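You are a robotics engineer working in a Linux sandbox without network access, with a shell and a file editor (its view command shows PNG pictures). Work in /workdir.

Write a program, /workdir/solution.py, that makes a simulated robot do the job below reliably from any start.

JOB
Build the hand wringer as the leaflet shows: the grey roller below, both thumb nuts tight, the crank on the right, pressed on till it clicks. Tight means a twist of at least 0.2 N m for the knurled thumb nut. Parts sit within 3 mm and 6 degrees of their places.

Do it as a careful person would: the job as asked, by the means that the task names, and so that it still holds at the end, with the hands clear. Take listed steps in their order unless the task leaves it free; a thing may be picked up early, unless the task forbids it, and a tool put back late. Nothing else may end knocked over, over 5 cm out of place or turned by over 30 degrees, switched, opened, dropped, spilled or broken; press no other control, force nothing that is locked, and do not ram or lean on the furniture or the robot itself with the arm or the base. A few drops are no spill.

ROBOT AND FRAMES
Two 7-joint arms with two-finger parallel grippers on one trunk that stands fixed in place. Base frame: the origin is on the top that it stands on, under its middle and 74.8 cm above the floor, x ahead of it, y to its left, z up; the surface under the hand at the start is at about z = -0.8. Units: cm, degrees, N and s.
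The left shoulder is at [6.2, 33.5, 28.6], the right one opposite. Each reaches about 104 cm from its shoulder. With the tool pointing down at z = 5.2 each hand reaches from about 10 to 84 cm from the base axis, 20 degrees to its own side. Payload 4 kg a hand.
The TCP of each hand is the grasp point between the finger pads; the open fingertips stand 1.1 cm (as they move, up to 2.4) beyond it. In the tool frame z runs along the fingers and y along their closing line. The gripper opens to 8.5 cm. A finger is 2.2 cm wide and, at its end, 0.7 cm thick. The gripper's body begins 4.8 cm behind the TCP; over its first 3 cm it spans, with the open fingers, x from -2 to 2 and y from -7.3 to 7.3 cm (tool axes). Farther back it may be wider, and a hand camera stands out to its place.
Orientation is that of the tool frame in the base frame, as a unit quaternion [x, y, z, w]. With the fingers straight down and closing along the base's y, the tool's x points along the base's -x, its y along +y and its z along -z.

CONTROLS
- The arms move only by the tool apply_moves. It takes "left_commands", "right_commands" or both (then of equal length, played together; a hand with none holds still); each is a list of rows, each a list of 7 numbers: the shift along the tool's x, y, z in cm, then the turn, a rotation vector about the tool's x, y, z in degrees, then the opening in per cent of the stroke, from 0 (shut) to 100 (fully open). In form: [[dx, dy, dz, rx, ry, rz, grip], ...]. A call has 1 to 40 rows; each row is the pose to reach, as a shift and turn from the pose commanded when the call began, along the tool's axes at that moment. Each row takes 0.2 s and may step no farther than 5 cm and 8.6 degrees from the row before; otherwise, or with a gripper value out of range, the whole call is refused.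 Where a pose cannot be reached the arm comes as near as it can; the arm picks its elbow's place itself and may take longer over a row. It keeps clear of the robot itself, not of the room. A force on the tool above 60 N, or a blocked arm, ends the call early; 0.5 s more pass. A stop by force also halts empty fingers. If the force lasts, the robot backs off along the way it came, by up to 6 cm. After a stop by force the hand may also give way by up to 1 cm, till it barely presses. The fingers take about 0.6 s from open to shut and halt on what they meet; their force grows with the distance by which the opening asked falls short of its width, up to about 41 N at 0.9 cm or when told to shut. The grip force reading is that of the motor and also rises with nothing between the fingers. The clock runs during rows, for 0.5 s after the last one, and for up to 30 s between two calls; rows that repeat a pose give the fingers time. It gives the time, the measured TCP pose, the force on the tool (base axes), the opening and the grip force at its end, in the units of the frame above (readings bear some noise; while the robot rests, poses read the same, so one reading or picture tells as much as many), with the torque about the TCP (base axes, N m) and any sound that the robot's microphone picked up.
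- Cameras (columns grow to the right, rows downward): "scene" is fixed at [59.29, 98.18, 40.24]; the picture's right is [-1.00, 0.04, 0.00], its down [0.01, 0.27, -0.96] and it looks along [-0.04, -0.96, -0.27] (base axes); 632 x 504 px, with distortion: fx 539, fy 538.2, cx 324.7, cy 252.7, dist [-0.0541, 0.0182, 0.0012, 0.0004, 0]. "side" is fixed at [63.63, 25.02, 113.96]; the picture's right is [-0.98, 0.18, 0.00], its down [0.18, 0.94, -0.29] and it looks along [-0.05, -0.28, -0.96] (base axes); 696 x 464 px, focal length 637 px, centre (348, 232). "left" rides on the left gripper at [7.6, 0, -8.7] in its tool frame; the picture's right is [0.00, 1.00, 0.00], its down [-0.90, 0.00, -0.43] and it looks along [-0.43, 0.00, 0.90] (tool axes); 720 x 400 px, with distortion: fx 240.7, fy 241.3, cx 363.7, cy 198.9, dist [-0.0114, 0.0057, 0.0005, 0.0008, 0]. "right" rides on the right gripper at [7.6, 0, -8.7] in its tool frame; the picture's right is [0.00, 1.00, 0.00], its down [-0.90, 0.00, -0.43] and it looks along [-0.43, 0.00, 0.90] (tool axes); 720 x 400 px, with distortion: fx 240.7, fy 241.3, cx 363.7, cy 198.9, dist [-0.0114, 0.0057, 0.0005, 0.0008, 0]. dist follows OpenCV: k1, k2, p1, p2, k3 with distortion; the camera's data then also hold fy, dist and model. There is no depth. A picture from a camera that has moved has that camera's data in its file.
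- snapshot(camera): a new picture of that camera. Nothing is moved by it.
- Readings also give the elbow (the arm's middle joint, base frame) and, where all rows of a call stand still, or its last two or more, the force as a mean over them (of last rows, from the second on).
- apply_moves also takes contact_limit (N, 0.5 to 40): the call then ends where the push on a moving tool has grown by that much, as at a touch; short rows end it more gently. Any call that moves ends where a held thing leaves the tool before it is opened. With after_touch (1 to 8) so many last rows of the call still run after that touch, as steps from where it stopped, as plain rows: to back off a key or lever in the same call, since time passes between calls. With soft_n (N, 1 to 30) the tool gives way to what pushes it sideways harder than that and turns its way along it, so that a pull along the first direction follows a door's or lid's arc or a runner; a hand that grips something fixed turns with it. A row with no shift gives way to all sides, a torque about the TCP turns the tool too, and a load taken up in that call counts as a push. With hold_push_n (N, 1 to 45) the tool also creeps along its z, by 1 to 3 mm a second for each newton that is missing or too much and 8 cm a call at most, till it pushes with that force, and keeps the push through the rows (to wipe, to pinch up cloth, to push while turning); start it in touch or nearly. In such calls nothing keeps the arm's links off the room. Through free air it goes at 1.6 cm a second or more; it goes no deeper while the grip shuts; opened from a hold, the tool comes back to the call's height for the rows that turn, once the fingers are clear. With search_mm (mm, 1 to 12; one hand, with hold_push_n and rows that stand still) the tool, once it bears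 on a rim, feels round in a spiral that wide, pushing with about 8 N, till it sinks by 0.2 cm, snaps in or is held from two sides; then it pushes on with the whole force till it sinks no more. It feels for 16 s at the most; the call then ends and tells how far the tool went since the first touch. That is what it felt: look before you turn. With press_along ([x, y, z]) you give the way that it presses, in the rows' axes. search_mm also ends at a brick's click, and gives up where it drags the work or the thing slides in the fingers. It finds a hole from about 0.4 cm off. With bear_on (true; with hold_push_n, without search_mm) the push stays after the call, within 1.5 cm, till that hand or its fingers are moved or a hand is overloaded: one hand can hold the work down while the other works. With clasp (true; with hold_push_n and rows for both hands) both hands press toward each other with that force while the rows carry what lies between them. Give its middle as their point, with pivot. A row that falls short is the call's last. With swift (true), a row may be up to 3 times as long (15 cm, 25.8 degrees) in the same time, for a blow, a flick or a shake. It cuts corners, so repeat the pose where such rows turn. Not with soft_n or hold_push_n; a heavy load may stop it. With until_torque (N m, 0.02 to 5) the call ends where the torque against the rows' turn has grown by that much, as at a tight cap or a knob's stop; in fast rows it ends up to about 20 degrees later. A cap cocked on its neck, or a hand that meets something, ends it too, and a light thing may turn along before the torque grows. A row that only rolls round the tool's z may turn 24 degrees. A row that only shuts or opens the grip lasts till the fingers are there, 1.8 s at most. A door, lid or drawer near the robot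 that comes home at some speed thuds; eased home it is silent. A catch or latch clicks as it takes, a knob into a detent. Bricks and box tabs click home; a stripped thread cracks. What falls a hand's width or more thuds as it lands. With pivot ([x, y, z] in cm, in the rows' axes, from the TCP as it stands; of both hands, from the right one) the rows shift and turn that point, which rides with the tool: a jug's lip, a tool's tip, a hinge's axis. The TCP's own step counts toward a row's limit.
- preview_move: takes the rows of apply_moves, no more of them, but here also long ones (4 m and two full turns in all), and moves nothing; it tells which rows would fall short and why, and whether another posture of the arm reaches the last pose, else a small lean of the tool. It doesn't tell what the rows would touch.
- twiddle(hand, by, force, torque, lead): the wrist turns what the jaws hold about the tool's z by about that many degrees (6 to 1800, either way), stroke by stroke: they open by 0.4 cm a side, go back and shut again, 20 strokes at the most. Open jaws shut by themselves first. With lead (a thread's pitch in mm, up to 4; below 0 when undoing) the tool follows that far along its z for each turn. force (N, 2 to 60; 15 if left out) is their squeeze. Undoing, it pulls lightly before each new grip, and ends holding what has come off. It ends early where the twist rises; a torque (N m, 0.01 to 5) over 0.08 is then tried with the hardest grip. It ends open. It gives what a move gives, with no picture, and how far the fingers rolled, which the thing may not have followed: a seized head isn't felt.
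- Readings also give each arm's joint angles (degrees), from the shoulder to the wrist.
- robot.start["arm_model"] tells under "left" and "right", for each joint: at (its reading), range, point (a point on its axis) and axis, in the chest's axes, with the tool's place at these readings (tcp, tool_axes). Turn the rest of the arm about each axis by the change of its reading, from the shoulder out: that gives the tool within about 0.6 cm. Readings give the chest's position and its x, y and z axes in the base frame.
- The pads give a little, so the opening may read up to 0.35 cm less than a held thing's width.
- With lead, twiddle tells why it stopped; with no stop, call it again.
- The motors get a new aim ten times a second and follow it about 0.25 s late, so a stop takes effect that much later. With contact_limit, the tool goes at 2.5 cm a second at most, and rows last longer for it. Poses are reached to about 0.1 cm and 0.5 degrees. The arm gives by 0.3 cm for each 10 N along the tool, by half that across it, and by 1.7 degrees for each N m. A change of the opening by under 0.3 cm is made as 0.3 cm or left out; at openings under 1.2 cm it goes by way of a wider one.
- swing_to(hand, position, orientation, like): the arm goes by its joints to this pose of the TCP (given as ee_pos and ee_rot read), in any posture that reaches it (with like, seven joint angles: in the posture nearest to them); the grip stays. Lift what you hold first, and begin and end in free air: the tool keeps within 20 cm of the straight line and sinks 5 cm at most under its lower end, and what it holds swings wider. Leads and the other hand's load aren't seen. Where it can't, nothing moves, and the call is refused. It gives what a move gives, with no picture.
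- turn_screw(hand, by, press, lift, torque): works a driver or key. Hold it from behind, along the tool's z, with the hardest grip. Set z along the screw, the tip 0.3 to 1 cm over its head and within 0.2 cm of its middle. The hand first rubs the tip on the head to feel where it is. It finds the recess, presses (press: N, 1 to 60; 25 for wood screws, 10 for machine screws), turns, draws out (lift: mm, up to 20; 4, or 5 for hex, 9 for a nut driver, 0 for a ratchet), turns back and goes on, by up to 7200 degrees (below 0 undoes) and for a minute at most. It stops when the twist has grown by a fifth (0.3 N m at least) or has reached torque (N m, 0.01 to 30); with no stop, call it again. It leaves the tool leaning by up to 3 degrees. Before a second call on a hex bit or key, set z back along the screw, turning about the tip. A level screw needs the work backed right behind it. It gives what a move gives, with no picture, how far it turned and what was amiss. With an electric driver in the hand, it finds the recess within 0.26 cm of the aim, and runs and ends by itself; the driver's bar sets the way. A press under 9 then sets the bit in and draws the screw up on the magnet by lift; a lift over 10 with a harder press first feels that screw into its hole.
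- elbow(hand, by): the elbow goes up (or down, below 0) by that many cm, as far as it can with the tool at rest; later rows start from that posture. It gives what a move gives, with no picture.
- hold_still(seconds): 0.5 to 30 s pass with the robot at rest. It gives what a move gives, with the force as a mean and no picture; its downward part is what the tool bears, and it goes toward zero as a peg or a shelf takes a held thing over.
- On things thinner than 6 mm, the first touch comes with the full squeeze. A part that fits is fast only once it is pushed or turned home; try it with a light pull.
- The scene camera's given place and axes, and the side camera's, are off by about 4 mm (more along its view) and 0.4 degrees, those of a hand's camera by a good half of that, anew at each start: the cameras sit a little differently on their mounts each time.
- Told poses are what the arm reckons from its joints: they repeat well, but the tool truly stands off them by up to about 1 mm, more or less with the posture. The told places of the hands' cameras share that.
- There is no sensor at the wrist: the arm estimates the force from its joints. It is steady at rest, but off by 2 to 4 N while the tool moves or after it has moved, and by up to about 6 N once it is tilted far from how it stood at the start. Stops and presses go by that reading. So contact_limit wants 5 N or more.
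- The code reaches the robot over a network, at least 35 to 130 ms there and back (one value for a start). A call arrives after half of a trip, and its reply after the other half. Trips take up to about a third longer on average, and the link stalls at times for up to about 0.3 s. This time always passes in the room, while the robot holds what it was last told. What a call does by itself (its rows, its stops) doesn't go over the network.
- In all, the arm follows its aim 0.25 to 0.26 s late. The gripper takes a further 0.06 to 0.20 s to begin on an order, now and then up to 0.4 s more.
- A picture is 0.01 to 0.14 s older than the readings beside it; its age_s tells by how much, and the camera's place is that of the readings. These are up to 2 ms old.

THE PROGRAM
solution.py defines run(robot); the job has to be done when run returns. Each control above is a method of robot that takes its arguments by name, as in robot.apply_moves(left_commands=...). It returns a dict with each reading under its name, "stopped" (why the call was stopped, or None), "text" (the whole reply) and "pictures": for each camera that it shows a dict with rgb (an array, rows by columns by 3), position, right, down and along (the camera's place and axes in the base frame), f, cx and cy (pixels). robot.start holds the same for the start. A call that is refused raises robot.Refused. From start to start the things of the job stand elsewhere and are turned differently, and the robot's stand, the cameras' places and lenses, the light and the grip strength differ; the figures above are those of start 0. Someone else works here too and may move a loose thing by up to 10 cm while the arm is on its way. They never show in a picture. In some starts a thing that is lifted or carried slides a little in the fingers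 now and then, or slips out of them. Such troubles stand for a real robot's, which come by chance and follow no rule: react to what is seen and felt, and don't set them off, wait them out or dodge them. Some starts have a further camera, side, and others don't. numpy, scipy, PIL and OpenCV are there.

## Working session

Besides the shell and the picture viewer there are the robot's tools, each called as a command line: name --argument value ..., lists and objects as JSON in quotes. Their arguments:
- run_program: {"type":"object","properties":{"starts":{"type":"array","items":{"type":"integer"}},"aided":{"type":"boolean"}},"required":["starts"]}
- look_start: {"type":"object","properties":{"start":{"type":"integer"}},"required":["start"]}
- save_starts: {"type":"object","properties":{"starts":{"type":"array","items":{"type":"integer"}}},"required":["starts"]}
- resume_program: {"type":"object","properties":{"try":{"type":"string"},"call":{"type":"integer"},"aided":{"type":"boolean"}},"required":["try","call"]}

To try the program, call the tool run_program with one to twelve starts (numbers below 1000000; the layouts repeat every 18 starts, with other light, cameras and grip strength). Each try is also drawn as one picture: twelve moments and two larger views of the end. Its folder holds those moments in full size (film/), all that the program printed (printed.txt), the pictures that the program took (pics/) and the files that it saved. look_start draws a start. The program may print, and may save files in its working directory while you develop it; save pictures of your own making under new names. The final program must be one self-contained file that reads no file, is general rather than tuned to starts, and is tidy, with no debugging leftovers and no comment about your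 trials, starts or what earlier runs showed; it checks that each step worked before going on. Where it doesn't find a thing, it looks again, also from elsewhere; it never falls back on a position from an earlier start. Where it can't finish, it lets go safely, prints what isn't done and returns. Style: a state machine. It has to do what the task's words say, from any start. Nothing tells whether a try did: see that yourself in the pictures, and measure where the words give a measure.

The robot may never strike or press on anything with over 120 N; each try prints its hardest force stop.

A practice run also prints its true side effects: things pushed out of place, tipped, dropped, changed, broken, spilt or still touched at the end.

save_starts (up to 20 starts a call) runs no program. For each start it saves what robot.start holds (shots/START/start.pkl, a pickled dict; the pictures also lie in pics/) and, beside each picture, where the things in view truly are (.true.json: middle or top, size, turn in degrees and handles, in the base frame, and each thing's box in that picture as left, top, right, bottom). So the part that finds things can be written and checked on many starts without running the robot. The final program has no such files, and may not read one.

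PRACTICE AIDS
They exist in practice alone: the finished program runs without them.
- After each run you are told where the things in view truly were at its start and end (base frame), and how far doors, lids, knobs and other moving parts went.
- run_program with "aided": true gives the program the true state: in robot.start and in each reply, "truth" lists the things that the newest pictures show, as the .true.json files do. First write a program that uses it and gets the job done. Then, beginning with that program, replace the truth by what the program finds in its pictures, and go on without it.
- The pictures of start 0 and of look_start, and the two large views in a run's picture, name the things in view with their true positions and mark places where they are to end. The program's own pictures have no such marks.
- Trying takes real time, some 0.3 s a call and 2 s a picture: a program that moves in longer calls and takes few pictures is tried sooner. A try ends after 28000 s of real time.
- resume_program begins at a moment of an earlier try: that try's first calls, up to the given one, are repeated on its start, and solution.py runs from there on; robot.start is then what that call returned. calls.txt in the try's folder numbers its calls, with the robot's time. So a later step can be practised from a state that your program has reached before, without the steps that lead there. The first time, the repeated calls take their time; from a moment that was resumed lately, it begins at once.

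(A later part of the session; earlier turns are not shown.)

run_program --starts '[241,242,243,244,245,246,247,248,249]'

```text
start 241: the program ran to its end; ended at 863 s after 368 calls; force stops 0; side effects: none; picture: runs/061_start241/film.png
truly, at the start (base frame, cm): bearing liner middle [62.1, 32.4, 4.6], turned 72.0 degrees; pressure block middle [90.0, 20.9, 3.0], turned 147.0 degrees; wringer spring middle [38.2, 3.1, 1.6], turned 19.0 degrees; bearing liner middle [71.8, 21.2, 4.6], turned 75.0 degrees; pressure block middle [19.7, 5.1, 3.0], turned 138.0 degrees; wringer spring middle [23.7, 22.1, 1.6], turned -159.0 degrees; grey roller middle [78.0, 26.6, 2.5], turned 89.0 degrees; yellow roller middle [32.0, 27.5, 2.5], turned 89.0 degrees; top bar middle [83.3, 1.8, 1.7], turned -91.0 degrees; knurled thumb nut middle [69.3, 33.0, 1.3], turned 78.0 degrees; knurled thumb nut middle [54.2, 26.7, 1.3], turned 130.0 degrees; wringer crank middle [27.5, 13.0, 1.6], turned -60.0 degrees; hand wringer leaflet middle [46.3, -11.1, 12.8], turned 178.0 degrees; wringer frame middle [54.2, 13.6, 8.3], turned 179.0 degrees; wringer board middle [54.3, 17.6, 1.1], turned 179.0 degrees
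truly, at the end (base frame, cm): bearing liner middle [44.8, 13.8, 6.7], turned -1.0 degrees; pressure block middle [44.8, 13.8, 11.5], turned 179.0 degrees; wringer spring middle [63.7, 13.5, 13.3], turned -26.0 degrees; bearing liner middle [63.8, 13.4, 6.7], turned -1.0 degrees; pressure block middle [63.8, 13.4, 11.5], turned -1.0 degrees; wringer spring middle [44.9, 14.0, 13.3], turned -159.0 degrees; grey roller middle [54.4, 13.7, 4.4], turned -91.0 degrees; yellow roller middle [53.4, 13.6, 8.4], turned -91.0 degrees; top bar middle [54.3, 13.6, 15.7], turned -1.0 degrees; knurled thumb nut middle [63.7, 11.5, 16.1], turned -166.0 degrees; knurled thumb nut middle [44.8, 15.8, 16.1], turned 67.0 degrees; wringer crank middle [40.4, 13.8, 5.8], turned -64.0 degrees
The wringer is built.

start 242: the program ran to its end; ended at 859 s after 367 calls; force stops 0; side effects: none; picture: runs/061_start242/film.png
truly, at the start (base frame, cm): bearing liner middle [51.9, -22.2, 4.5], turned -168.0 degrees; pressure block middle [67.0, -20.3, 2.0], turned 80.0 degrees; wringer spring middle [55.8, 32.0, 1.5], turned -98.0 degrees; bearing liner middle [54.9, -10.8, 4.5], turned 118.0 degrees; pressure block middle [57.0, 38.8, 2.9], turned 19.0 degrees; wringer spring middle [49.0, 40.5, 1.5], turned -115.0 degrees; grey roller middle [60.3, -15.8, 2.4], turned -12.0 degrees; yellow roller middle [70.2, 29.2, 2.4], turned -12.0 degrees; top bar middle [36.8, -20.5, 1.6], turned -155.0 degrees; knurled thumb nut middle [67.8, -1.6, 1.2], turned -39.0 degrees; knurled thumb nut middle [71.7, 12.9, 1.2], turned -136.0 degrees; wringer crank middle [61.3, 33.9, 1.5], turned -123.0 degrees; hand wringer leaflet middle [25.6, 18.0, 12.7], turned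 68.0 degrees; wringer frame middle [52.2, 10.1, 8.2], turned 78.0 degrees; canning lid middle [18.8, -53.8, 20.6], turned 158.0 degrees; jar sealer head middle [42.2, -68.2, 28.2], slid to 0.02 (shut 0.0, open 3.6)
truly, at the end (base frame, cm): bearing liner middle [50.3, 0.8, 6.7], turned -102.0 degrees; pressure block middle [54.4, 19.4, 11.4], turned 78.0 degrees; wringer spring middle [54.5, 19.3, 13.2], turned -128.0 degrees; bearing liner middle [54.3, 19.4, 6.7], turned 78.0 degrees; pressure block middle [50.3, 0.8, 11.4], turned 78.0 degrees; wringer spring middle [50.4, 0.8, 13.2], turned 50.0 degrees; grey roller middle [52.4, 10.1, 4.3], turned -12.0 degrees; yellow roller middle [52.5, 11.1, 8.3], turned 168.0 degrees; top bar middle [52.3, 10.1, 15.6], turned -103.0 degrees; knurled thumb nut middle [48.4, 1.2, 16.0], turned -59.0 degrees; knurled thumb nut middle [56.2, 19.0, 16.0], turned 11.0 degrees; wringer crank middle [55.3, 23.8, 5.7], turned -14.0 degrees; jar sealer head middle [42.2, -68.2, 28.2], slid to 0.02 (shut 0.0, open 3.6); canning lid middle [18.8, -53.8, 20.6], turned 158.0 degrees; jar sealer pump middle [30.4, -68.6, 25.0], slid to -0.0 (shut 0.0, open 4.0); new plum jam jar middle [18.8, -53.8, 15.1], turned 158.0 degrees
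truly, parts that move: jar sealer head slides from 0 (shut) to 36 (open) mm: 0.2 at the start, 0.2 to 0.2 on the way, 0.2 at the end; jar sealer pump slides from 0 (shut) to 40 (open) mm: -0 at the start, -0 to -0 on the way, -0 at the end
The wringer is built.

start 243: the program ran to its end; ended at 914 s after 388 calls; force stops 0; side effects: none; picture: runs/061_start243/film.png
truly, at the start (base frame, cm): bearing liner middle [94.0, 20.2, 1.1], turned -87.0 degrees; pressure block middle [64.6, 20.0, 3.4], turned 71.0 degrees; wringer spring middle [31.9, 6.4, 2.0], turned 157.0 degrees; bearing liner middle [71.1, 15.2, 5.0], turned 12.0 degrees; pressure block middle [21.1, 6.5, 3.4], turned -105.0 degrees; wringer spring middle [17.7, 18.6, 2.0], turned 70.0 degrees; grey roller middle [73.9, 24.3, 2.9], turned 82.0 degrees; yellow roller middle [28.4, 31.1, 2.9], turned 82.0 degrees; top bar middle [88.3, 6.4, 1.8], turned 151.0 degrees; knurled thumb nut middle [58.5, 30.3, 1.7], turned -131.0 degrees; knurled thumb nut middle [47.8, 32.9, 1.7], turned -108.0 degrees; wringer crank middle [22.6, 13.6, 2.0], turned 55.0 degrees; hand wringer leaflet middle [39.8, -12.8, 13.2], turned 179.0 degrees; wringer frame middle [48.7, 14.4, 8.7], turned 172.0 degrees; wringer board middle [49.3, 18.4, 1.5], turned 172.0 degrees
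truly, at the end (base frame, cm): bearing liner middle [39.4, 15.9, 7.1], turned 172.0 degrees; pressure block middle [58.1, 13.1, 11.9], turned -8.0 degrees; wringer spring middle [58.2, 13.2, 13.7], turned 127.0 degrees; bearing liner middle [58.2, 13.1, 7.1], turned -8.0 degrees; pressure block middle [39.3, 15.9, 11.9], turned 172.0 degrees; wringer spring middle [39.3, 16.0, 13.7], turned -5.0 degrees; grey roller middle [48.8, 14.6, 4.8], turned -98.0 degrees; yellow roller middle [47.7, 14.7, 8.8], turned -99.0 degrees; top bar middle [48.8, 14.5, 16.1], turned 171.0 degrees; knurled thumb nut middle [39.6, 17.8, 16.5], turned -89.0 degrees; knurled thumb nut middle [57.8, 11.2, 16.5], turned -62.0 degrees; wringer crank middle [34.9, 16.6, 6.2], turned 80.0 degrees; hand wringer leaflet middle [39.8, -12.8, 13.2], turned 179.0 degrees
The wringer is built.

start 244: the program ran to its end; ended at 889 s after 374 calls; force stops 0; side effects: none; picture: runs/061_start244/film.png
truly, at the start (base frame, cm): bearing liner middle [76.7, -15.9, 4.0], turned -43.0 degrees; pressure block middle [57.3, -6.3, 2.4], turned -43.0 degrees; wringer spring middle [28.7, 20.7, 1.0], turned 105.0 degrees; bearing liner middle [79.9, -22.2, 0.7], turned -113.0 degrees; pressure block middle [18.4, 8.1, 2.4], turned -75.0 degrees; wringer spring middle [24.1, 4.0, 1.0], turned 160.0 degrees; grey roller middle [70.8, -2.8, 1.9], turned 52.0 degrees; yellow roller middle [34.6, 25.6, 1.9], turned 52.0 degrees; top bar middle [61.5, -18.2, 1.1], turned 139.0 degrees; knurled thumb nut middle [58.0, 7.5, 0.8], turned 104.0 degrees; knurled thumb nut middle [49.3, 18.0, 0.8], turned 75.0 degrees; wringer crank middle [19.9, 18.2, 1.0], turned 132.0 degrees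; hand wringer leaflet middle [36.3, -26.2, 12.3], turned 138.0 degrees; wringer frame middle [44.0, 1.1, 7.8], turned 142.0 degrees; wringer board middle [46.5, 4.2, 0.5], turned 142.0 degrees
truly, at the end (base frame, cm): bearing liner middle [51.5, -4.7, 6.2], turned -38.0 degrees; pressure block middle [36.6, 7.0, 11.0], turned 142.0 degrees; wringer spring middle [36.7, 7.1, 12.8], turned -29.0 degrees; bearing liner middle [36.5, 7.1, 6.2], turned 142.0 degrees; pressure block middle [51.6, -4.7, 11.0], turned -38.0 degrees; wringer spring middle [51.7, -4.7, 12.7], turned -62.0 degrees; grey roller middle [44.1, 1.1, 3.9], turned 52.0 degrees; yellow roller middle [43.1, 1.8, 7.9], turned 52.0 degrees; top bar middle [44.0, 1.2, 15.2], turned 142.0 degrees; knurled thumb nut middle [50.3, -6.2, 15.6], turned 171.0 degrees; knurled thumb nut middle [37.7, 8.6, 15.6], turned 54.0 degrees; wringer crank middle [32.9, 9.8, 5.3], turned -129.0 degrees; hand wringer leaflet middle [36.3, -26.2, 12.3], turned 138.0 degrees
truly, parts that move: jar sealer pump slides from 0 (shut) to 40 (open) mm: -0 at the start, -0 to -0 on the way, -0 at the end
The wringer is built.

start 245: the program ran to its end; ended at 926 s after 398 calls; force stops 0; side effects: none; picture: runs/061_start245/film.png
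truly, at the start (base frame, cm): bearing liner middle [60.7, -31.0, 1.0], turned -4.0 degrees; pressure block middle [70.1, 10.1, 3.2], turned 152.0 degrees; wringer spring middle [46.3, 43.3, 1.8], turned -31.0 degrees; bearing liner middle [56.8, -12.9, 4.8], turned 88.0 degrees; pressure block middle [61.5, 32.3, 3.3], turned 21.0 degrees; wringer spring middle [61.1, 27.8, 1.8], turned -175.0 degrees; grey roller middle [66.8, -11.8, 2.7], turned -2.0 degrees; yellow roller middle [68.8, 34.1, 2.7], turned -2.0 degrees; top bar middle [46.6, -13.5, 1.9], turned 94.0 degrees; knurled thumb nut middle [73.1, 4.8, 1.6], turned 77.0 degrees; knurled thumb nut middle [73.2, 16.8, 1.6], turned 41.0 degrees; wringer crank middle [50.8, 39.1, 1.8], turned -73.0 degrees; canning lid middle [32.5, -56.4, 20.9], turned 168.0 degrees; hand wringer leaflet middle [26.0, 7.8, 13.1], turned 95.0 degrees; new plum jam jar middle [32.5, -56.4, 15.5], turned 168.0 degrees; canning lid middle [22.5, -56.0, 20.9], turned 168.0 degrees
truly, at the end (base frame, cm): bearing liner middle [55.0, 21.7, 7.0], turned 87.0 degrees; pressure block middle [54.1, 2.6, 11.8], turned 87.0 degrees; wringer spring middle [54.1, 2.6, 13.6], turned -119.0 degrees; bearing liner middle [54.1, 2.6, 7.0], turned 87.0 degrees; pressure block middle [54.9, 21.6, 11.8], turned 87.0 degrees; wringer spring middle [55.0, 21.6, 13.6], turned 93.0 degrees; grey roller middle [54.6, 12.2, 4.7], turned 177.0 degrees; yellow roller middle [54.6, 13.0, 8.7], turned 177.0 degrees; top bar middle [54.5, 12.2, 16.0], turned 88.0 degrees; knurled thumb nut middle [56.9, 21.6, 16.4], turned 13.0 degrees; knurled thumb nut middle [52.1, 2.8, 16.4], turned 172.0 degrees; wringer crank middle [55.3, 26.0, 6.1], turned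 -3.0 degrees; canning lid middle [32.5, -56.4, 20.9], turned 168.0 degrees; canning lid middle [22.5, -56.0, 20.9], turned 168.0 degrees; new plum jam jar middle [32.5, -56.4, 15.5], turned 168.0 degrees; jar sealer pump middle [46.4, -69.0, 25.4], slid to -0.0 (shut 0.0, open 4.0)
truly, parts that move: jar sealer pump slides from 0 (shut) to 40 (open) mm: -0 at the start, -0 to -0 on the way, -0 at the end
The wringer is built.

start 246: the program ran to its end; ended at 940 s after 386 calls; force stops 0; side effects: none; picture: runs/061_start246/film.png
truly, at the start (base frame, cm): bearing liner middle [90.9, 21.9, 0.7], turned 2.0 degrees; pressure block middle [64.2, 41.3, 1.3], turned -16.0 degrees; wringer spring middle [33.3, 22.2, 1.6], turned 89.0 degrees; bearing liner middle [75.4, 24.8, 4.6], turned 3.0 degrees; pressure block middle [18.4, 10.8, 3.0], turned -104.0 degrees; wringer spring middle [32.4, 17.4, 1.6], turned -143.0 degrees; grey roller middle [72.8, 32.2, 2.5], turned 89.0 degrees; yellow roller middle [26.7, 32.7, 2.5], turned 89.0 degrees; top bar middle [78.9, 14.4, 1.7], turned 7.0 degrees; knurled thumb nut middle [52.0, 34.3, 1.3], turned -80.0 degrees; knurled thumb nut middle [43.9, 32.0, 1.3], turned -152.0 degrees; wringer crank middle [18.3, 23.7, 1.6], turned 115.0 degrees; hand wringer leaflet middle [54.6, -8.5, 12.8], turned -170.0 degrees; wringer frame middle [49.1, 19.0, 8.3], turned 179.0 degrees; wringer board middle [49.2, 23.0, 1.1], turned 179.0 degrees
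truly, at the end (base frame, cm): bearing liner middle [39.7, 19.1, 6.8], turned -1.0 degrees; pressure block middle [39.7, 19.2, 11.5], turned 179.0 degrees; wringer spring middle [39.7, 19.3, 13.3], turned 178.0 degrees; bearing liner middle [58.8, 19.0, 6.8], turned -1.0 degrees; pressure block middle [58.8, 19.0, 11.5], turned -1.0 degrees; wringer spring middle [58.7, 19.0, 13.3], turned 67.0 degrees; grey roller middle [49.4, 19.1, 4.4], turned -91.0 degrees; yellow roller middle [48.3, 19.0, 8.4], turned 90.0 degrees; top bar middle [49.3, 19.1, 15.7], turned -1.0 degrees; knurled thumb nut middle [39.7, 21.1, 16.1], turned -20.0 degrees; knurled thumb nut middle [58.7, 17.0, 16.1], turned 170.0 degrees; wringer crank middle [35.4, 19.2, 5.8], turned 89.0 degrees
The wringer is built.

start 247: the program ran to its end; ended at 976 s after 404 calls; force stops 0; side effects: none; picture: runs/061_start247/film.png
truly, at the start (base frame, cm): bearing liner middle [67.0, -19.3, 4.4], turned 88.0 degrees; pressure block middle [65.3, -11.9, 2.0], turned -54.0 degrees; wringer spring middle [13.5, 5.2, 1.4], turned 58.0 degrees; bearing liner middle [84.5, -22.2, 0.5], turned 149.0 degrees; pressure block middle [15.6, -0.3, 2.8], turned -149.0 degrees; wringer spring middle [33.9, 8.9, 1.4], turned -25.0 degrees; grey roller middle [70.6, -8.1, 2.3], turned 58.0 degrees; yellow roller middle [31.7, 16.5, 2.3], turned 58.0 degrees; top bar middle [64.3, -32.5, 1.5], turned -33.0 degrees; knurled thumb nut middle [59.2, 4.8, 1.1], turned -129.0 degrees; knurled thumb nut middle [49.1, 12.9, 1.1], turned -172.0 degrees; wringer crank middle [25.8, 10.0, 1.4], turned 70.0 degrees; hand wringer leaflet middle [19.8, -22.6, 12.7], turned 148.0 degrees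; wringer frame middle [43.6, -7.0, 8.1], turned 148.0 degrees; wringer board middle [45.7, -3.6, 0.9], turned 148.0 degrees
truly, at the end (base frame, cm): bearing liner middle [51.6, -12.1, 6.6], turned -33.0 degrees; pressure block middle [35.6, -1.8, 11.3], turned -33.0 degrees; wringer spring middle [51.7, -11.9, 13.1], turned 147.0 degrees; bearing liner middle [35.6, -1.8, 6.6], turned -33.0 degrees; pressure block middle [51.7, -12.0, 11.3], turned -33.0 degrees; wringer spring middle [35.6, -1.9, 13.1], turned 50.0 degrees; grey roller middle [43.7, -6.9, 4.3], turned -123.0 degrees; yellow roller middle [42.8, -6.4, 8.3], turned -123.0 degrees; top bar middle [43.6, -6.9, 15.5], turned 148.0 degrees; knurled thumb nut middle [50.6, -13.6, 16.0], turned 16.0 degrees; knurled thumb nut middle [36.6, -0.2, 16.0], turned 123.0 degrees; wringer crank middle [32.0, 0.7, 5.6], turned 57.0 degrees
truly, parts that move: jar sealer head slides from 0 (shut) to 36 (open) mm: 0.2 at the start, 0.2 to 0.2 on the way, 0.2 at the end
right liner: the fingers did not close on it as expected
The wringer is built.

start 248: the program ran to its end; ended at 766 s after 258 calls; force stops 1, the hardest at 70 N; side effects: pb low roller on the floor; picture: runs/061_start248/film.png
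truly, at the start (base frame, cm): bearing liner middle [53.9, -17.1, 4.5], turned 85.0 degrees; pressure block middle [66.0, 4.9, 2.9], turned -115.0 degrees; wringer spring middle [41.9, 46.6, 0.5], turned -97.0 degrees; bearing liner middle [56.6, -28.9, 1.2], turned -166.0 degrees; pressure block middle [49.8, 48.9, 2.9], turned -103.0 degrees; wringer spring middle [45.6, 42.1, 1.5], turned -101.0 degrees; grey roller middle [64.6, -9.5, 2.4], turned -5.0 degrees; yellow roller middle [68.9, 36.3, 2.4], turned -5.0 degrees; top bar middle [45.4, -18.7, 1.6], turned -93.0 degrees; knurled thumb nut middle [74.5, 10.7, 0.6], turned 92.0 degrees; knurled thumb nut middle [67.9, 13.9, 1.3], turned -95.0 degrees; wringer crank middle [58.5, 48.3, 1.5], turned 3.0 degrees; hand wringer leaflet middle [26.7, 12.6, 12.8], turned 85.0 degrees; wringer frame middle [53.4, 15.1, 8.3], turned 85.0 degrees; wringer board middle [57.4, 14.7, 1.0], turned 85.0 degrees; canning lid middle [27.9, -52.3, 20.6], turned 165.0 degrees
truly, at the end (base frame, cm): bearing liner middle [52.6, 5.6, 6.7], turned -95.0 degrees; pressure block middle [66.0, 4.9, 2.9], turned -115.0 degrees; wringer spring middle [41.9, 46.6, 0.5], turned -97.0 degrees; bearing liner middle [54.4, 24.5, 6.7], turned -96.0 degrees; pressure block middle [49.8, 48.9, 2.9], turned -103.0 degrees; wringer spring middle [45.6, 42.1, 1.5], turned -101.0 degrees; grey roller middle [136.8, 3.9, -72.5], turned -13.0 degrees; yellow roller middle [68.9, 36.3, 2.4], turned -5.0 degrees; top bar middle [45.4, -18.7, 1.6], turned -93.0 degrees; knurled thumb nut middle [74.5, 10.7, 0.6], turned 92.0 degrees; knurled thumb nut middle [67.9, 13.9, 1.3], turned -95.0 degrees; wringer crank middle [58.5, 48.3, 1.5],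 turned 3.0 degrees; canning lid middle [27.9, -52.3, 20.6], turned 165.0 degrees; jar sealer head middle [53.0, -63.8, 28.2], slid to 0.02 (shut 0.0, open 3.6); jar sealer pump middle [41.2, -65.6, 25.1], slid to -0.0 (shut 0.0, open 4.0); new plum jam jar middle [27.9, -52.3, 15.2], turned 165.0 degrees
truly, parts that move: jar sealer head slides from 0 (shut) to 36 (open) mm: 0.2 at the start, 0.2 to 0.2 on the way, 0.2 at the end; jar sealer pump slides from 0 (shut) to 40 (open) mm: -0 at the start, -0 to -0 on the way, -0 at the end
right liner: the right arm fell short by 43.8 cm: stopped in row 7 (right hand): the force on the tool passed its limit at 70 N (the readings are from after the stop); the commanded pose is now the measured one
grey roller: it is not to be seen
grey roller: it is not to be seen
grey roller: it is not to be seen
grey roller: it is not to be seen
grey roller: it is not to be seen
grey roller: it is not to be seen
Not done: grey roller, yellow roller, left pressure block, right pressure block, left spring, right spring, top bar, left thumb nut, right thumb nut, crank

start 249: the program ran to its end; ended at 953 s after 401 calls; force stops 0; side effects: none; picture: runs/061_start249/film.png
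truly, at the start (base frame, cm): bearing liner middle [57.8, 1.1, 4.7], turned 39.0 degrees; pressure block middle [58.2, 23.9, 2.2], turned 143.0 degrees; wringer spring middle [27.2, 21.9, 1.7], turned 56.0 degrees; bearing liner middle [73.3, 12.2, 4.7], turned -88.0 degrees; pressure block middle [28.6, 26.8, 3.1], turned 167.0 degrees; wringer spring middle [27.1, 17.2, 1.7], turned -65.0 degrees; grey roller middle [71.8, 6.3, 2.6], turned 57.0 degrees; yellow roller middle [33.1, 31.1, 2.6], turned 57.0 degrees; top bar middle [63.9, -6.8, 1.8], turned 70.0 degrees; knurled thumb nut middle [56.6, 15.3, 1.4], turned 73.0 degrees; knurled thumb nut middle [50.2, 26.7, 1.4], turned 4.0 degrees; wringer crank middle [15.8, 20.2, 1.7], turned -48.0 degrees; hand wringer leaflet middle [31.7, -16.6, 12.9], turned 155.0 degrees; wringer frame middle [44.8, 7.7, 8.4], turned 147.0 degrees; wringer board middle [47.0, 11.0, 1.2], turned 147.0 degrees
truly, at the end (base frame, cm): bearing liner middle [52.8, 2.6, 6.9], turned 147.0 degrees; pressure block middle [52.8, 2.6, 11.6], turned 147.0 degrees; wringer spring middle [52.9, 2.7, 13.4], turned -48.0 degrees; bearing liner middle [36.8, 12.8, 6.9], turned 147.0 degrees; pressure block middle [36.9, 12.9, 11.6], turned 147.0 degrees; wringer spring middle [36.9, 13.0, 13.4], turned -39.0 degrees; grey roller middle [44.9, 7.7, 4.6], turned 58.0 degrees; yellow roller middle [44.0, 8.2, 8.5], turned 57.0 degrees; top bar middle [44.8, 7.7, 15.8], turned 147.0 degrees; knurled thumb nut middle [37.9, 14.5, 16.3], turned 55.0 degrees; knurled thumb nut middle [51.8, 0.9, 16.3], turned 55.0 degrees; wringer crank middle [33.1, 15.2, 5.9], turned 59.0 degrees; hand wringer leaflet middle [31.7, -16.6, 12.9], turned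 155.0 degrees
left spring: the right arm fell short by 23.2 cm: stopped in row 9 (right hand): the held thing left the tool; the commanded pose is now the measured one
crank: no hand can back the frame up
The wringer is built.
```

```bash
cd /workdir && ls runs | tail -15 && ls runs/061_start248 runs/061_start248/pics runs/061_start248/film && cat runs/061_start248/printed.txt && cat runs/061_start248/calls.txt | cut -c1-260
```

```text
055_start234
056_start234
057_start234
058_start234
059_start14
060_start14
061_start241
061_start242
061_start243
061_start244
061_start245
061_start246
061_start247
061_start248
061_start249
runs/061_start248:
calls.txt
film
film.png
pics
printed.txt
solution.py

runs/061_start248/film:
00_0s.png
01_28s.png
02_73s.png
03_102s.png
04_131s.png
05_189s.png
06_243s.png
07_305s.png
08_376s.png
09_503s.png
10_610s.png
11_766s.png

runs/061_start248/pics:
000_left.json
000_left.png
000_right.json
000_right.png
000_scene.json
000_scene.png
000_side.json
000_side.png
004_left.json
004_left.png
007_left.json
007_left.png
009_left.json
009_left.png
011_left.json
011_left.png
015_right.json
015_right.png
018_right.json
018_right.png
020_right.json
020_right.png
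023_right.json
023_right.png
027_left.json
027_left.png
030_left.json
030_left.png
035_right.json
035_right.png
042_right.json
042_right.png
044_right.json
044_right.png
049_right.json
049_right.png
051_right.json
051_right.png
054_right.json
054_right.png
056_right.json
056_right.png
059_right.json
059_right.png
062_right.json
062_right.png
068_right.json
068_right.png
072_right.json
072_right.png
076_right.json
076_right.png
085_right.json
085_right.png
088_right.json
088_right.png
092_right.json
092_right.png
095_right.json
095_right.png
100_right.json
100_right.png
103_right.json
103_right.png
107_right.json
107_right.png
111_left.json
111_left.png
113_left.json
113_left.png
115_left.json
115_left.png
119_right.json
119_right.png
121_right.json
121_right.png
123_right.json
123_right.png
126_right.json
126_right.png
128_right.json
128_right.png
130_right.json
130_right.png
133_left.json
133_left.png
135_left.json
135_left.png
138_left.json
138_left.png
140_left.json
140_left.png
143_right.json
143_right.png
145_right.json
145_right.png
147_right.json
147_right.png
150_right.json
150_right.png
154_left.json
154_left.png
156_left.json
156_left.png
158_left.json
158_left.png
160_left.json
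160_left.png
162_left.json
162_left.png
164_left.json
164_left.png
166_left.json
166_left.png
169_left.json
169_left.png
172_right.json
172_right.png
174_right.json
174_right.png
176_right.json
176_right.png
178_right.json
178_right.png
182_left.json
182_left.png
184_left.json
184_left.png
186_left.json
186_left.png
188_left.json
188_left.png
190_left.json
190_left.png
192_left.json
192_left.png
196_right.json
196_right.png
198_right.json
198_right.png
200_right.json
200_right.png
202_right.json
202_right.png
206_left.json
206_left.png
208_left.json
208_left.png
210_left.json
210_left.png
212_left.json
212_left.png
214_left.json
214_left.png
216_left.json
216_left.png
218_left.json
218_left.png
220_left.json
220_left.png
224_right.json
224_right.png
226_right.json
226_right.png
228_right.json
228_right.png
230_right.json
230_right.png
234_left.json
234_left.png
236_left.json
236_left.png
238_left.json
238_left.png
240_left.json
240_left.png
243_left.json
243_left.png
245_left.json
245_left.png
247_left.json
247_left.png
249_left.json
249_left.png
252_right.json
252_right.png
254_right.json
254_right.png
256_right.json
256_right.png
258_right.json
258_right.png
262_left.json
262_left.png
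264_left.json
264_left.png
266_left.json
266_left.png
268_left.json
268_left.png
270_left.json
270_left.png
272_left.json
272_left.png
274_left.json
274_left.png
277_left.json
277_left.png
281_right.json
281_right.png
283_right.json
283_right.png
285_right.json
285_right.png
287_right.json
287_right.png
291_left.json
291_left.png
293_left.json
293_left.png
right liner: the right arm fell short by 43.8 cm: stopped in row 7 (right hand): the force on the tool passed its limit at 70 N (the readings are from after the stop); the commanded pose is now the measured one
grey roller: it is not to be seen
grey roller: it is not to be seen
grey roller: it is not to be seen
grey roller: it is not to be seen
grey roller: it is not to be seen
grey roller: it is not to be seen
Not done: grey roller, yellow roller, left pressure block, right pressure block, left spring, right spring, top bar, left thumb nut, right thumb nut, crank
1 6.6 s apply_moves
2 8.4 s apply_moves
3 8.5 s snapshot
4 13.8 s apply_moves
5 14.0 s snapshot
6 15.5 s apply_moves
7 15.7 s snapshot
8 17.7 s apply_moves
9 17.9 s snapshot
10 21.1 s apply_moves
11 24.6 s apply_moves
12 24.8 s snapshot
13 28.1 s apply_moves
14 28.2 s snapshot
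15 32.9 s apply_moves
16 33.1 s snapshot
17 35.2 s apply_moves
18 35.3 s snapshot
19 67.0 s apply_moves
20 69.5 s apply_moves
21 69.6 s snapshot
22 72.9 s apply_moves
23 73.1 s snapshot
24 83.7 s apply_moves
25 89.0 s apply_moves
26 89.3 s snapshot
27 93.1 s apply_moves
28 94.8 s apply_moves
29 96.3 s apply_moves
30 102.2 s apply_moves
31 102.4 s snapshot
32 104.7 s apply_moves
33 104.8 s snapshot
34 113.4 s apply_moves
35 114.9 s apply_moves
36 116.5 s apply_moves
37 116.7 s snapshot
38 118.8 s apply_moves
39 118.9 s snapshot
40 121.4 s apply_moves
41 121.5 s snapshot
42 124.6 s apply_moves
43 124.8 s snapshot
44 131.1 s apply_moves
45 131.2 s snapshot
46 141.4 s apply_moves
47 141.5 s snapshot
48 145.0 s apply_moves
49 146.8 s apply_moves
50 148.2 s apply_moves
51 150.5 s apply_moves
52 150.6 s snapshot
53 153.9 s apply_moves
54 155.0 s apply_moves
55 156.4 s apply_moves
56 156.6 s snapshot
57 178.9 s apply_moves
58 180.9 s apply_moves
59 181.0 s snapshot
60 184.6 s apply_moves
61 185.8 s apply_moves
62 187.3 s apply_moves
63 189.2 s apply_moves
64 190.9 s apply_moves
65 205.1 s apply_moves
66 205.2 s snapshot
67 220.3 s apply_moves
68 220.4 s snapshot
69 223.9 s apply_moves
70 225.5 s apply_moves
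71 226.9 s apply_moves
72 227.1 s snapshot
73 242.9 s apply_moves
74 243.1 s snapshot
75 246.6 s apply_moves
76 247.8 s apply_moves
77 249.3 s apply_moves
78 253.7 s apply_moves
79 253.8 s snapshot
80 256.1 s apply_moves
81 256.2 s snapshot
82 265.3 s apply_moves
83 266.7 s apply_moves
84 268.2 s apply_moves
85 268.3 s snapshot
86 273.2 s apply_moves
87 276.7 s apply_moves
88 276.8 s snapshot
89 280.8 s apply_moves
90 280.9 s snapshot
91 285.4 s apply_moves
92 285.5 s snapshot
93 289.9 s apply_moves
94 293.3 s apply_moves
95 293.5 s snapshot
96 297.0 s apply_moves
97 297.2 s snapshot
98 301.1 s apply_moves
99 301.3 s snapshot
100 305.4 s apply_moves
101 305.5 s snapshot
102 307.6 s apply_moves
103 307.8 s snapshot
104 311.2 s apply_moves
105 311.4 s snapshot
106 314.7 s apply_moves
107 317.9 s apply_moves
108 318.0 s snapshot
109 319.6 s apply_moves
110 319.7 s snapshot
111 322.0 s apply_moves
112 322.1 s snapshot
113 326.0 s apply_moves
114 326.1 s snapshot
115 330.4 s apply_moves
116 333.9 s apply_moves
117 334.0 s snapshot
118 335.5 s apply_moves
119 335.7 s snapshot
120 338.2 s apply_moves
121 338.3 s snapshot
122 342.8 s apply_moves
123 343.0 s snapshot
124 376.4 s apply_moves
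125 379.1 s apply_moves
126 379.2 s snapshot
127 381.6 s apply_moves
128 381.8 s snapshot
129 384.7 s apply_moves
130 384.8 s snapshot
131 387.1 s apply_moves
132 387.2 s snapshot
133 391.4 s apply_moves
134 391.6 s snapshot
135 393.1 s apply_moves
136 393.2 s snapshot
137 395.1 s apply_moves
138 395.3 s snapshot
139 399.0 s apply_moves
140 399.1 s snapshot
141 403.1 s apply_moves
142 406.7 s apply_moves
143 406.8 s snapshot
144 408.6 s apply_moves
145 408.7 s snapshot
146 413.3 s apply_moves
147 413.4 s snapshot
148 419.0 s apply_moves
149 419.1 s snapshot
150 437.2 s apply_moves
151 439.9 s apply_moves
152 440.0 s snapshot
153 442.7 s apply_moves
154 442.9 s snapshot
155 446.2 s apply_moves
156 446.3 s snapshot
157 447.8 s apply_moves
158 448.0 s snapshot
159 451.6 s apply_moves
160 451.8 s snapshot
161 455.5 s apply_moves
162 455.6 s snapshot
163 458.9 s apply_moves
164 461.6 s apply_moves
165 461.8 s snapshot
166 463.9 s apply_moves
167 464.0 s snapshot
168 465.7 s apply_moves
169 465.9 s snapshot
170 469.4 s apply_moves
171 469.5 s snapshot
172 502.9 s apply_moves
173 505.5 s apply_moves
174 505.7 s snapshot
175 508.0 s apply_moves
176 508.1 s snapshot
177 511.0 s apply_moves
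178 511.1 s snapshot
179 513.2 s apply_moves
180 513.4 s snapshot
181 517.2 s apply_moves
182 517.4 s snapshot
183 519.1 s apply_moves
184 519.2 s snapshot
185 520.8 s apply_moves
186 520.9 s snapshot
187 524.3 s apply_moves
188 524.5 s snapshot
189 527.7 s apply_moves
190 530.3 s apply_moves
191 530.4 s snapshot
192 533.0 s apply_moves
193 533.1 s snapshot
194 535.2 s apply_moves
195 535.4 s snapshot
196 539.9 s apply_moves
197 540.0 s snapshot
198 573.2 s apply_moves
199 575.8 s apply_moves
200 575.9 s snapshot
201 578.2 s apply_moves
202 578.4 s snapshot
203 581.2 s apply_moves
204 581.4 s snapshot
205 583.7 s apply_moves
206 583.9 s snapshot
207 609.7 s apply_moves
208 609.8 s snapshot
209 611.3 s apply_moves
210 611.5 s snapshot
211 615.0 s apply_moves
212 615.2 s snapshot
213 618.7 s apply_moves
214 618.8 s snapshot
215 622.2 s apply_moves
216 625.0 s apply_moves
217 625.1 s snapshot
218 627.0 s apply_moves
219 627.2 s snapshot
220 629.3 s apply_moves
221 629.5 s snapshot
222 634.0 s apply_moves
223 634.1 s snapshot
224 662.5 s apply_moves
225 665.2 s apply_moves
226 665.5 s snapshot
227 668.0 s apply_moves
228 668.1 s snapshot
229 670.6 s apply_moves
230 670.7 s snapshot
231 675.2 s apply_moves
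232 675.4 s snapshot
233 678.5 s apply_moves
234 678.6 s snapshot
235 681.3 s apply_moves
236 681.4 s snapshot
237 684.3 s apply_moves
238 684.5 s snapshot
239 693.3 s apply_moves
240 695.6 s apply_moves
241 695.7 s snapshot
242 701.4 s apply_moves
243 707.0 s apply_moves
244 707.1 s snapshot
245 712.7 s apply_moves
246 712.8 s snapshot
247 714.5 s apply_moves
248 714.7 s snapshot
249 718.1 s apply_moves
250 718.3 s snapshot
251 751.7 s apply_moves
252 754.3 s apply_moves
253 754.4 s snapshot
254 758.3 s apply_moves
255 758.4 s snapshot
256 759.7 s apply_moves
257 761.1 s apply_moves
258 765.4 s apply_moves
```

```bash
cd /workdir && cat src/50_arms.py
```

```text
# ---------------------------------------------------------------- moving the arms

DOWN = turn("y", 180)
AT_REST = {hand: shift(41, side * 39, 44) @ turn("z", 180) @ DOWN for hand, side in zip(HANDS, (1, -1))}
NO_SPHERES = np.zeros((0, 4))


def other(hand):
    return HANDS[1 - HANDS.index(hand)]


class Arms:
    """The robot's two arms and its cameras: readings, straight moves and planned travel."""

    MARGIN = 1.5

    def __init__(self, robot):
        self.robot, self.reading = robot, robot.start
        chest = pose(np.array(robot.start["chest axes"]).T, robot.start["chest position"])
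        self.kinematics = {hand: Kinematics(robot.start["arm_model"][hand], chest) for hand in HANDS}
        self.asked = {hand: FULL_OPENING for hand in HANDS}
        self.corrections = {camera: np.eye(4) for camera in (*HANDS, "scene", "side")}
        self.gains = {camera: np.ones(3) for camera in self.corrections}
        self.mounts = {hand: self._camera_on_tool(hand, robot.start["pictures"][hand]) for hand in HANDS}
        self.random = np.random.default_rng(0)

    def tool(self, hand):
        return pose(Rotation.from_quat(self.reading[f"{hand}_ee_rot"]).as_matrix(), self.reading[f"{hand}_ee_pos"])

    def joints(self, hand):
        return np.array(self.reading[f"{hand}_joint angles"])

    def opening(self, hand):
        return self.reading[f"{hand}_opening"]

    def force(self, hand):
        return np.array(self.reading[f"{hand}_force"])

    def body(self, hand, joints=None):
        """A few large spheres (x, y, z, radius) over an arm, as it stands or with other joint angles."""
        coarse = np.array([(0, -3.5, -2, 4.5), (0, 3.5, -2, 4.5), (0, 0, -8, 7.5), (5, 0, -13, 7), (0, 0, -23, 5.5)])
        (centres,), radii = self.kinematics[hand].spheres(self.joints(hand) if joints is None else joints, coarse)
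        return np.c_[centres, radii]

    def _camera_on_tool(self, hand, picture):
        return carry(inverse(self.tool(hand)), picture["position"])

    def _snapshot(self, camera):
        """A picture; a hand's camera takes it anew while its arm is still on the move."""
        for _ in range(6):
            picture = self.robot.snapshot(camera=camera)["pictures"][camera]
            if camera not in HANDS or np.linalg.norm(self._camera_on_tool(camera, picture) - self.mounts[camera]) < 0.13:
                break
            self.call("hold_still", seconds=0.7)
        return picture

    def view(self, camera, picture=None):
        view = View(camera, picture or self._snapshot(camera), self.corrections[camera], self.gains[camera])
        for hand in HANDS:
            if hand == camera:
                view.mask_gripper(self.tool(hand), self.opening(hand))
            else:
                (centres,), radii = self.kinematics[hand].spheres(self.joints(hand), hand_spheres(self.opening(hand)))
                view.mask_spheres(centres, radii)
        return view

    def call(self, control, **arguments):
        """Runs one of the robot's controls; returns why it stopped early, if it did."""
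        try:
            self.reading = getattr(self.robot, control)(**arguments)
        except self.robot.Refused as refusal:
            raise Setback(f"{control} was refused: {refusal}") from refusal
        return self.reading["stopped"]

    def play(self, hand, tools, opening=None, **options):
        """Plays one row for each tool pose, with one opening or one a row; returns why that stopped early, if it did."""
        openings = np.clip(np.resize(self.asked[hand] if opening is None else opening, len(tools)), 0, FULL_OPENING)
        self.asked[hand] = openings[-1]
        for first in range(0, len(tools), 40):
            steps = inverse(tools[first - 1] if first else self.tool(hand)) @ np.array(tools[first:first + 40])
            rows = np.c_[steps[:, :3, 3], np.degrees(rotation_vector(steps)), 100 * openings[first:first + 40] / FULL_OPENING]
            stopped = self.call("apply_moves", **{f"{hand}_commands": rows.round(4).tolist()}, **options)
            distance, angle = apart(self.tool(hand), tools[first + len(steps) - 1])
            if stopped or ("out of reach" in self.reading["text"] and (distance > 0.4 or angle > 2)):
                return stopped or "out of reach"
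        return None

    def move(self, hand, *ends, step=4.5, **options):
        return self.play(hand, line(self.tool(hand), ends, step), **options)

    def nudge_both(self, offsets):
        """Shifts the two hands at once, each by its small offset, with the fingers shut."""
        rows = {f"{hand}_commands": [[*(share * offset @ self.tool(hand)[:3, :3]), 0, 0, 0, 0] for share in (0.3, 0.7, 1, 1)]
                for hand, offset in offsets.items()}
        return self.call("apply_moves", **rows)

    def set_fingers(self, hand, opening):
        return self.play(hand, [self.tool(hand)], opening)

    def travel(self, hand, goal, obstacles, on_tool, then=(), opening=None):
        """Takes the tool to the goal round the groups of obstacles, in a posture that can go on through the poses of then."""
        merit, tools, postures = -np.inf, None, None
        for route in self._routes(hand, goal, obstacles, on_tool, line(goal, then, 2.0)):
            if route[0] > merit:
                merit, tools, postures = route
            if merit >= self.MARGIN:
                break
        if postures is None:
            raise Setback(f"there is no clear way for the {hand} arm")
        if tools is None:
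            self.play(hand, [self.tool(hand)], opening)
            for joints, tool in zip(postures, self.kinematics[hand].forward(postures)[0]):
                if self.call("swing_to", hand=hand, position=tool[:3, 3].tolist(), like=joints.tolist(),
                             orientation=Rotation.from_matrix(tool[:3, :3]).as_quat().tolist()):
                    raise Setback(f"the {hand} arm was stopped: {self.reading['stopped']}")
            tools = line(self.tool(hand), [goal])
        stopped = self.play(hand, [*tools, goal], opening)
        distance, angle = apart(self.tool(hand), goal)
        if stopped or distance > 0.8 or angle > 3:
            raise Setback(f"the {hand} arm fell short by {distance:.1f} cm: {stopped or 'out of reach'}")

    def arrivals(self, hand, tools, obstacles, most=6):
        """Postures at the first tool pose, the handiest first, from which the arm stays clear through the others."""
        kinematics = self.kinematics[hand]
        (ends,), (awkward,) = kinematics.postures(tools[0])
        slack = kinematics.slack(ends)
        costs = awkward + np.abs(ends - self.joints(hand)).max(axis=1) / 120 + np.maximum(15 - slack, 0) / 4
        for index in [i for i in np.argsort(costs) if slack[i] > 0][:most]:
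            onward = kinematics.follow(ends[index], tools)
            if onward is not None and obstacles.clearance(*kinematics.spheres(onward, NO_SPHERES)).min() > 0.3:
                yield onward[0]

    def _routes(self, hand, goal, obstacles, on_tool, then):
        """Ways as (merit, tool poses, postures); without tool poses where rows would lead to a poor posture."""
        kinematics, start = self.kinematics[hand], self.joints(hand)
        for arrival in self.arrivals(hand, [goal, *then], obstacles[0]):
            for corners in self._detours(kinematics, start, arrival):
                path = np.vstack([np.linspace(a, b, int(np.abs(b - a).max()) + 2) for a, b in itertools.pairwise(corners)])
                margin = self._margin(kinematics, path, obstacles, on_tool, (0, -1))
                if margin < 0.4:
                    continue
                tools = self._rows(self.tool(hand), kinematics.forward(path)[0], goal)
                margin -= self._stray(np.array(tools)[:, :2, 3]) / 40
                taken = kinematics.follow(start, tools + then)
                postures = np.array([b for a, b in itertools.pairwise(corners) if b is not a])
                if taken is not None and self._margin(kinematics, [start, *taken], obstacles, NO_SPHERES, (0,)) > 0.3:
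                    yield margin, tools, postures
                yield margin - 1, None, postures
                if margin >= self.MARGIN:
                    break

    def _detours(self, kinematics, start, end):
        """Rows of postures from start to end: straight, then over ever greater heights, then by random ways."""
        yield [start, end]
        for righting, height in itertools.product((0, 1), (14, 17.5, 21, 24.5, 28, 32, 37, 42)):
            raised = [self._raised(kinematics, joints, height, righting) for joints in (start, end)]
            yield [start, *raised, end]
        for _ in range(25):
            height, righting = self.random.uniform((15, 0), (40, 1))
            raised = [self._raised(kinematics, joints, height, righting) for joints in (start, end)]
            middle = np.mean(raised, axis=0) + self.random.normal(0, [25, 20, 15, 20, 15, 20, 40])
            if kinematics.slack(middle) > 5:
                yield [start, raised[0], middle, raised[1], end]

    @staticmethod
    def _raised(kinematics, joints, height, righting):
        """The posture with the tool lifted to a height and rid of a share of its lean, drawn in as far as that needs."""
        tool = kinematics.forward(joints)[0][0]
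        swing = Rotation.from_rotvec(righting * Rotation.align_vectors([-UP], [tool[:3, 2]])[0].as_rotvec())
        lift, righted = height - tool[2, 3], pose(swing.as_matrix() @ tool[:3, :3], tool[:3, 3])
        inward = unit((kinematics.shoulder - tool[:3, 3]) * [1, 1, 0])
        for pull in (0, 0.25, 0.5, 1.0) if lift > 0 else ():
            taken = kinematics.follow(joints, line(tool, [shift(*(lift * (UP + pull * inward))) @ righted], 8))
            if taken is not None and kinematics.slack(taken[-1]) > 3:
                return taken[-1]
        return joints

    def _margin(self, kinematics, path, obstacles, on_tool, ends):
        """The gap that a path keeps; it may shrink toward the given ends, where the hand is meant to be near things."""
        centres, radii = kinematics.spheres(path, on_tool)
        margin = self.MARGIN
        for group in obstacles:
            gaps = group.clearance(centres, radii, self.MARGIN + 0.2)
            excused = [gaps[end] - 0.15 + 0.15 * np.linalg.norm(centres[:, 0] - centres[end, 0], axis=1) for end in ends]
            margin = gaps[gaps < np.min(excused, axis=0)].min(initial=margin)
        return margin

    @staticmethod
    def _stray(places):
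        """How much wider than a fair bow a path swings out from the straight line between its ends."""
        aside = np.linalg.norm(places[:, None] - np.linspace(places[0], places[-1], 30), axis=2).min(axis=1).max()
        return max(aside - 7 - 0.2 * np.linalg.norm(places[-1] - places[0]), 0)

    @staticmethod
    def _rows(start, tools, goal):
        """Thins a dense path out to the longest steps that a row allows."""
        kept = [start]
        for tool, following in zip(tools, [*tools[1:], goal]):
            distance, angle = apart(kept[-1], following)
            if distance > 4.8 or angle > 8.4:
                kept.append(tool)
        return line(start, [*kept[1:], goal], 4.9, 8.5)
```

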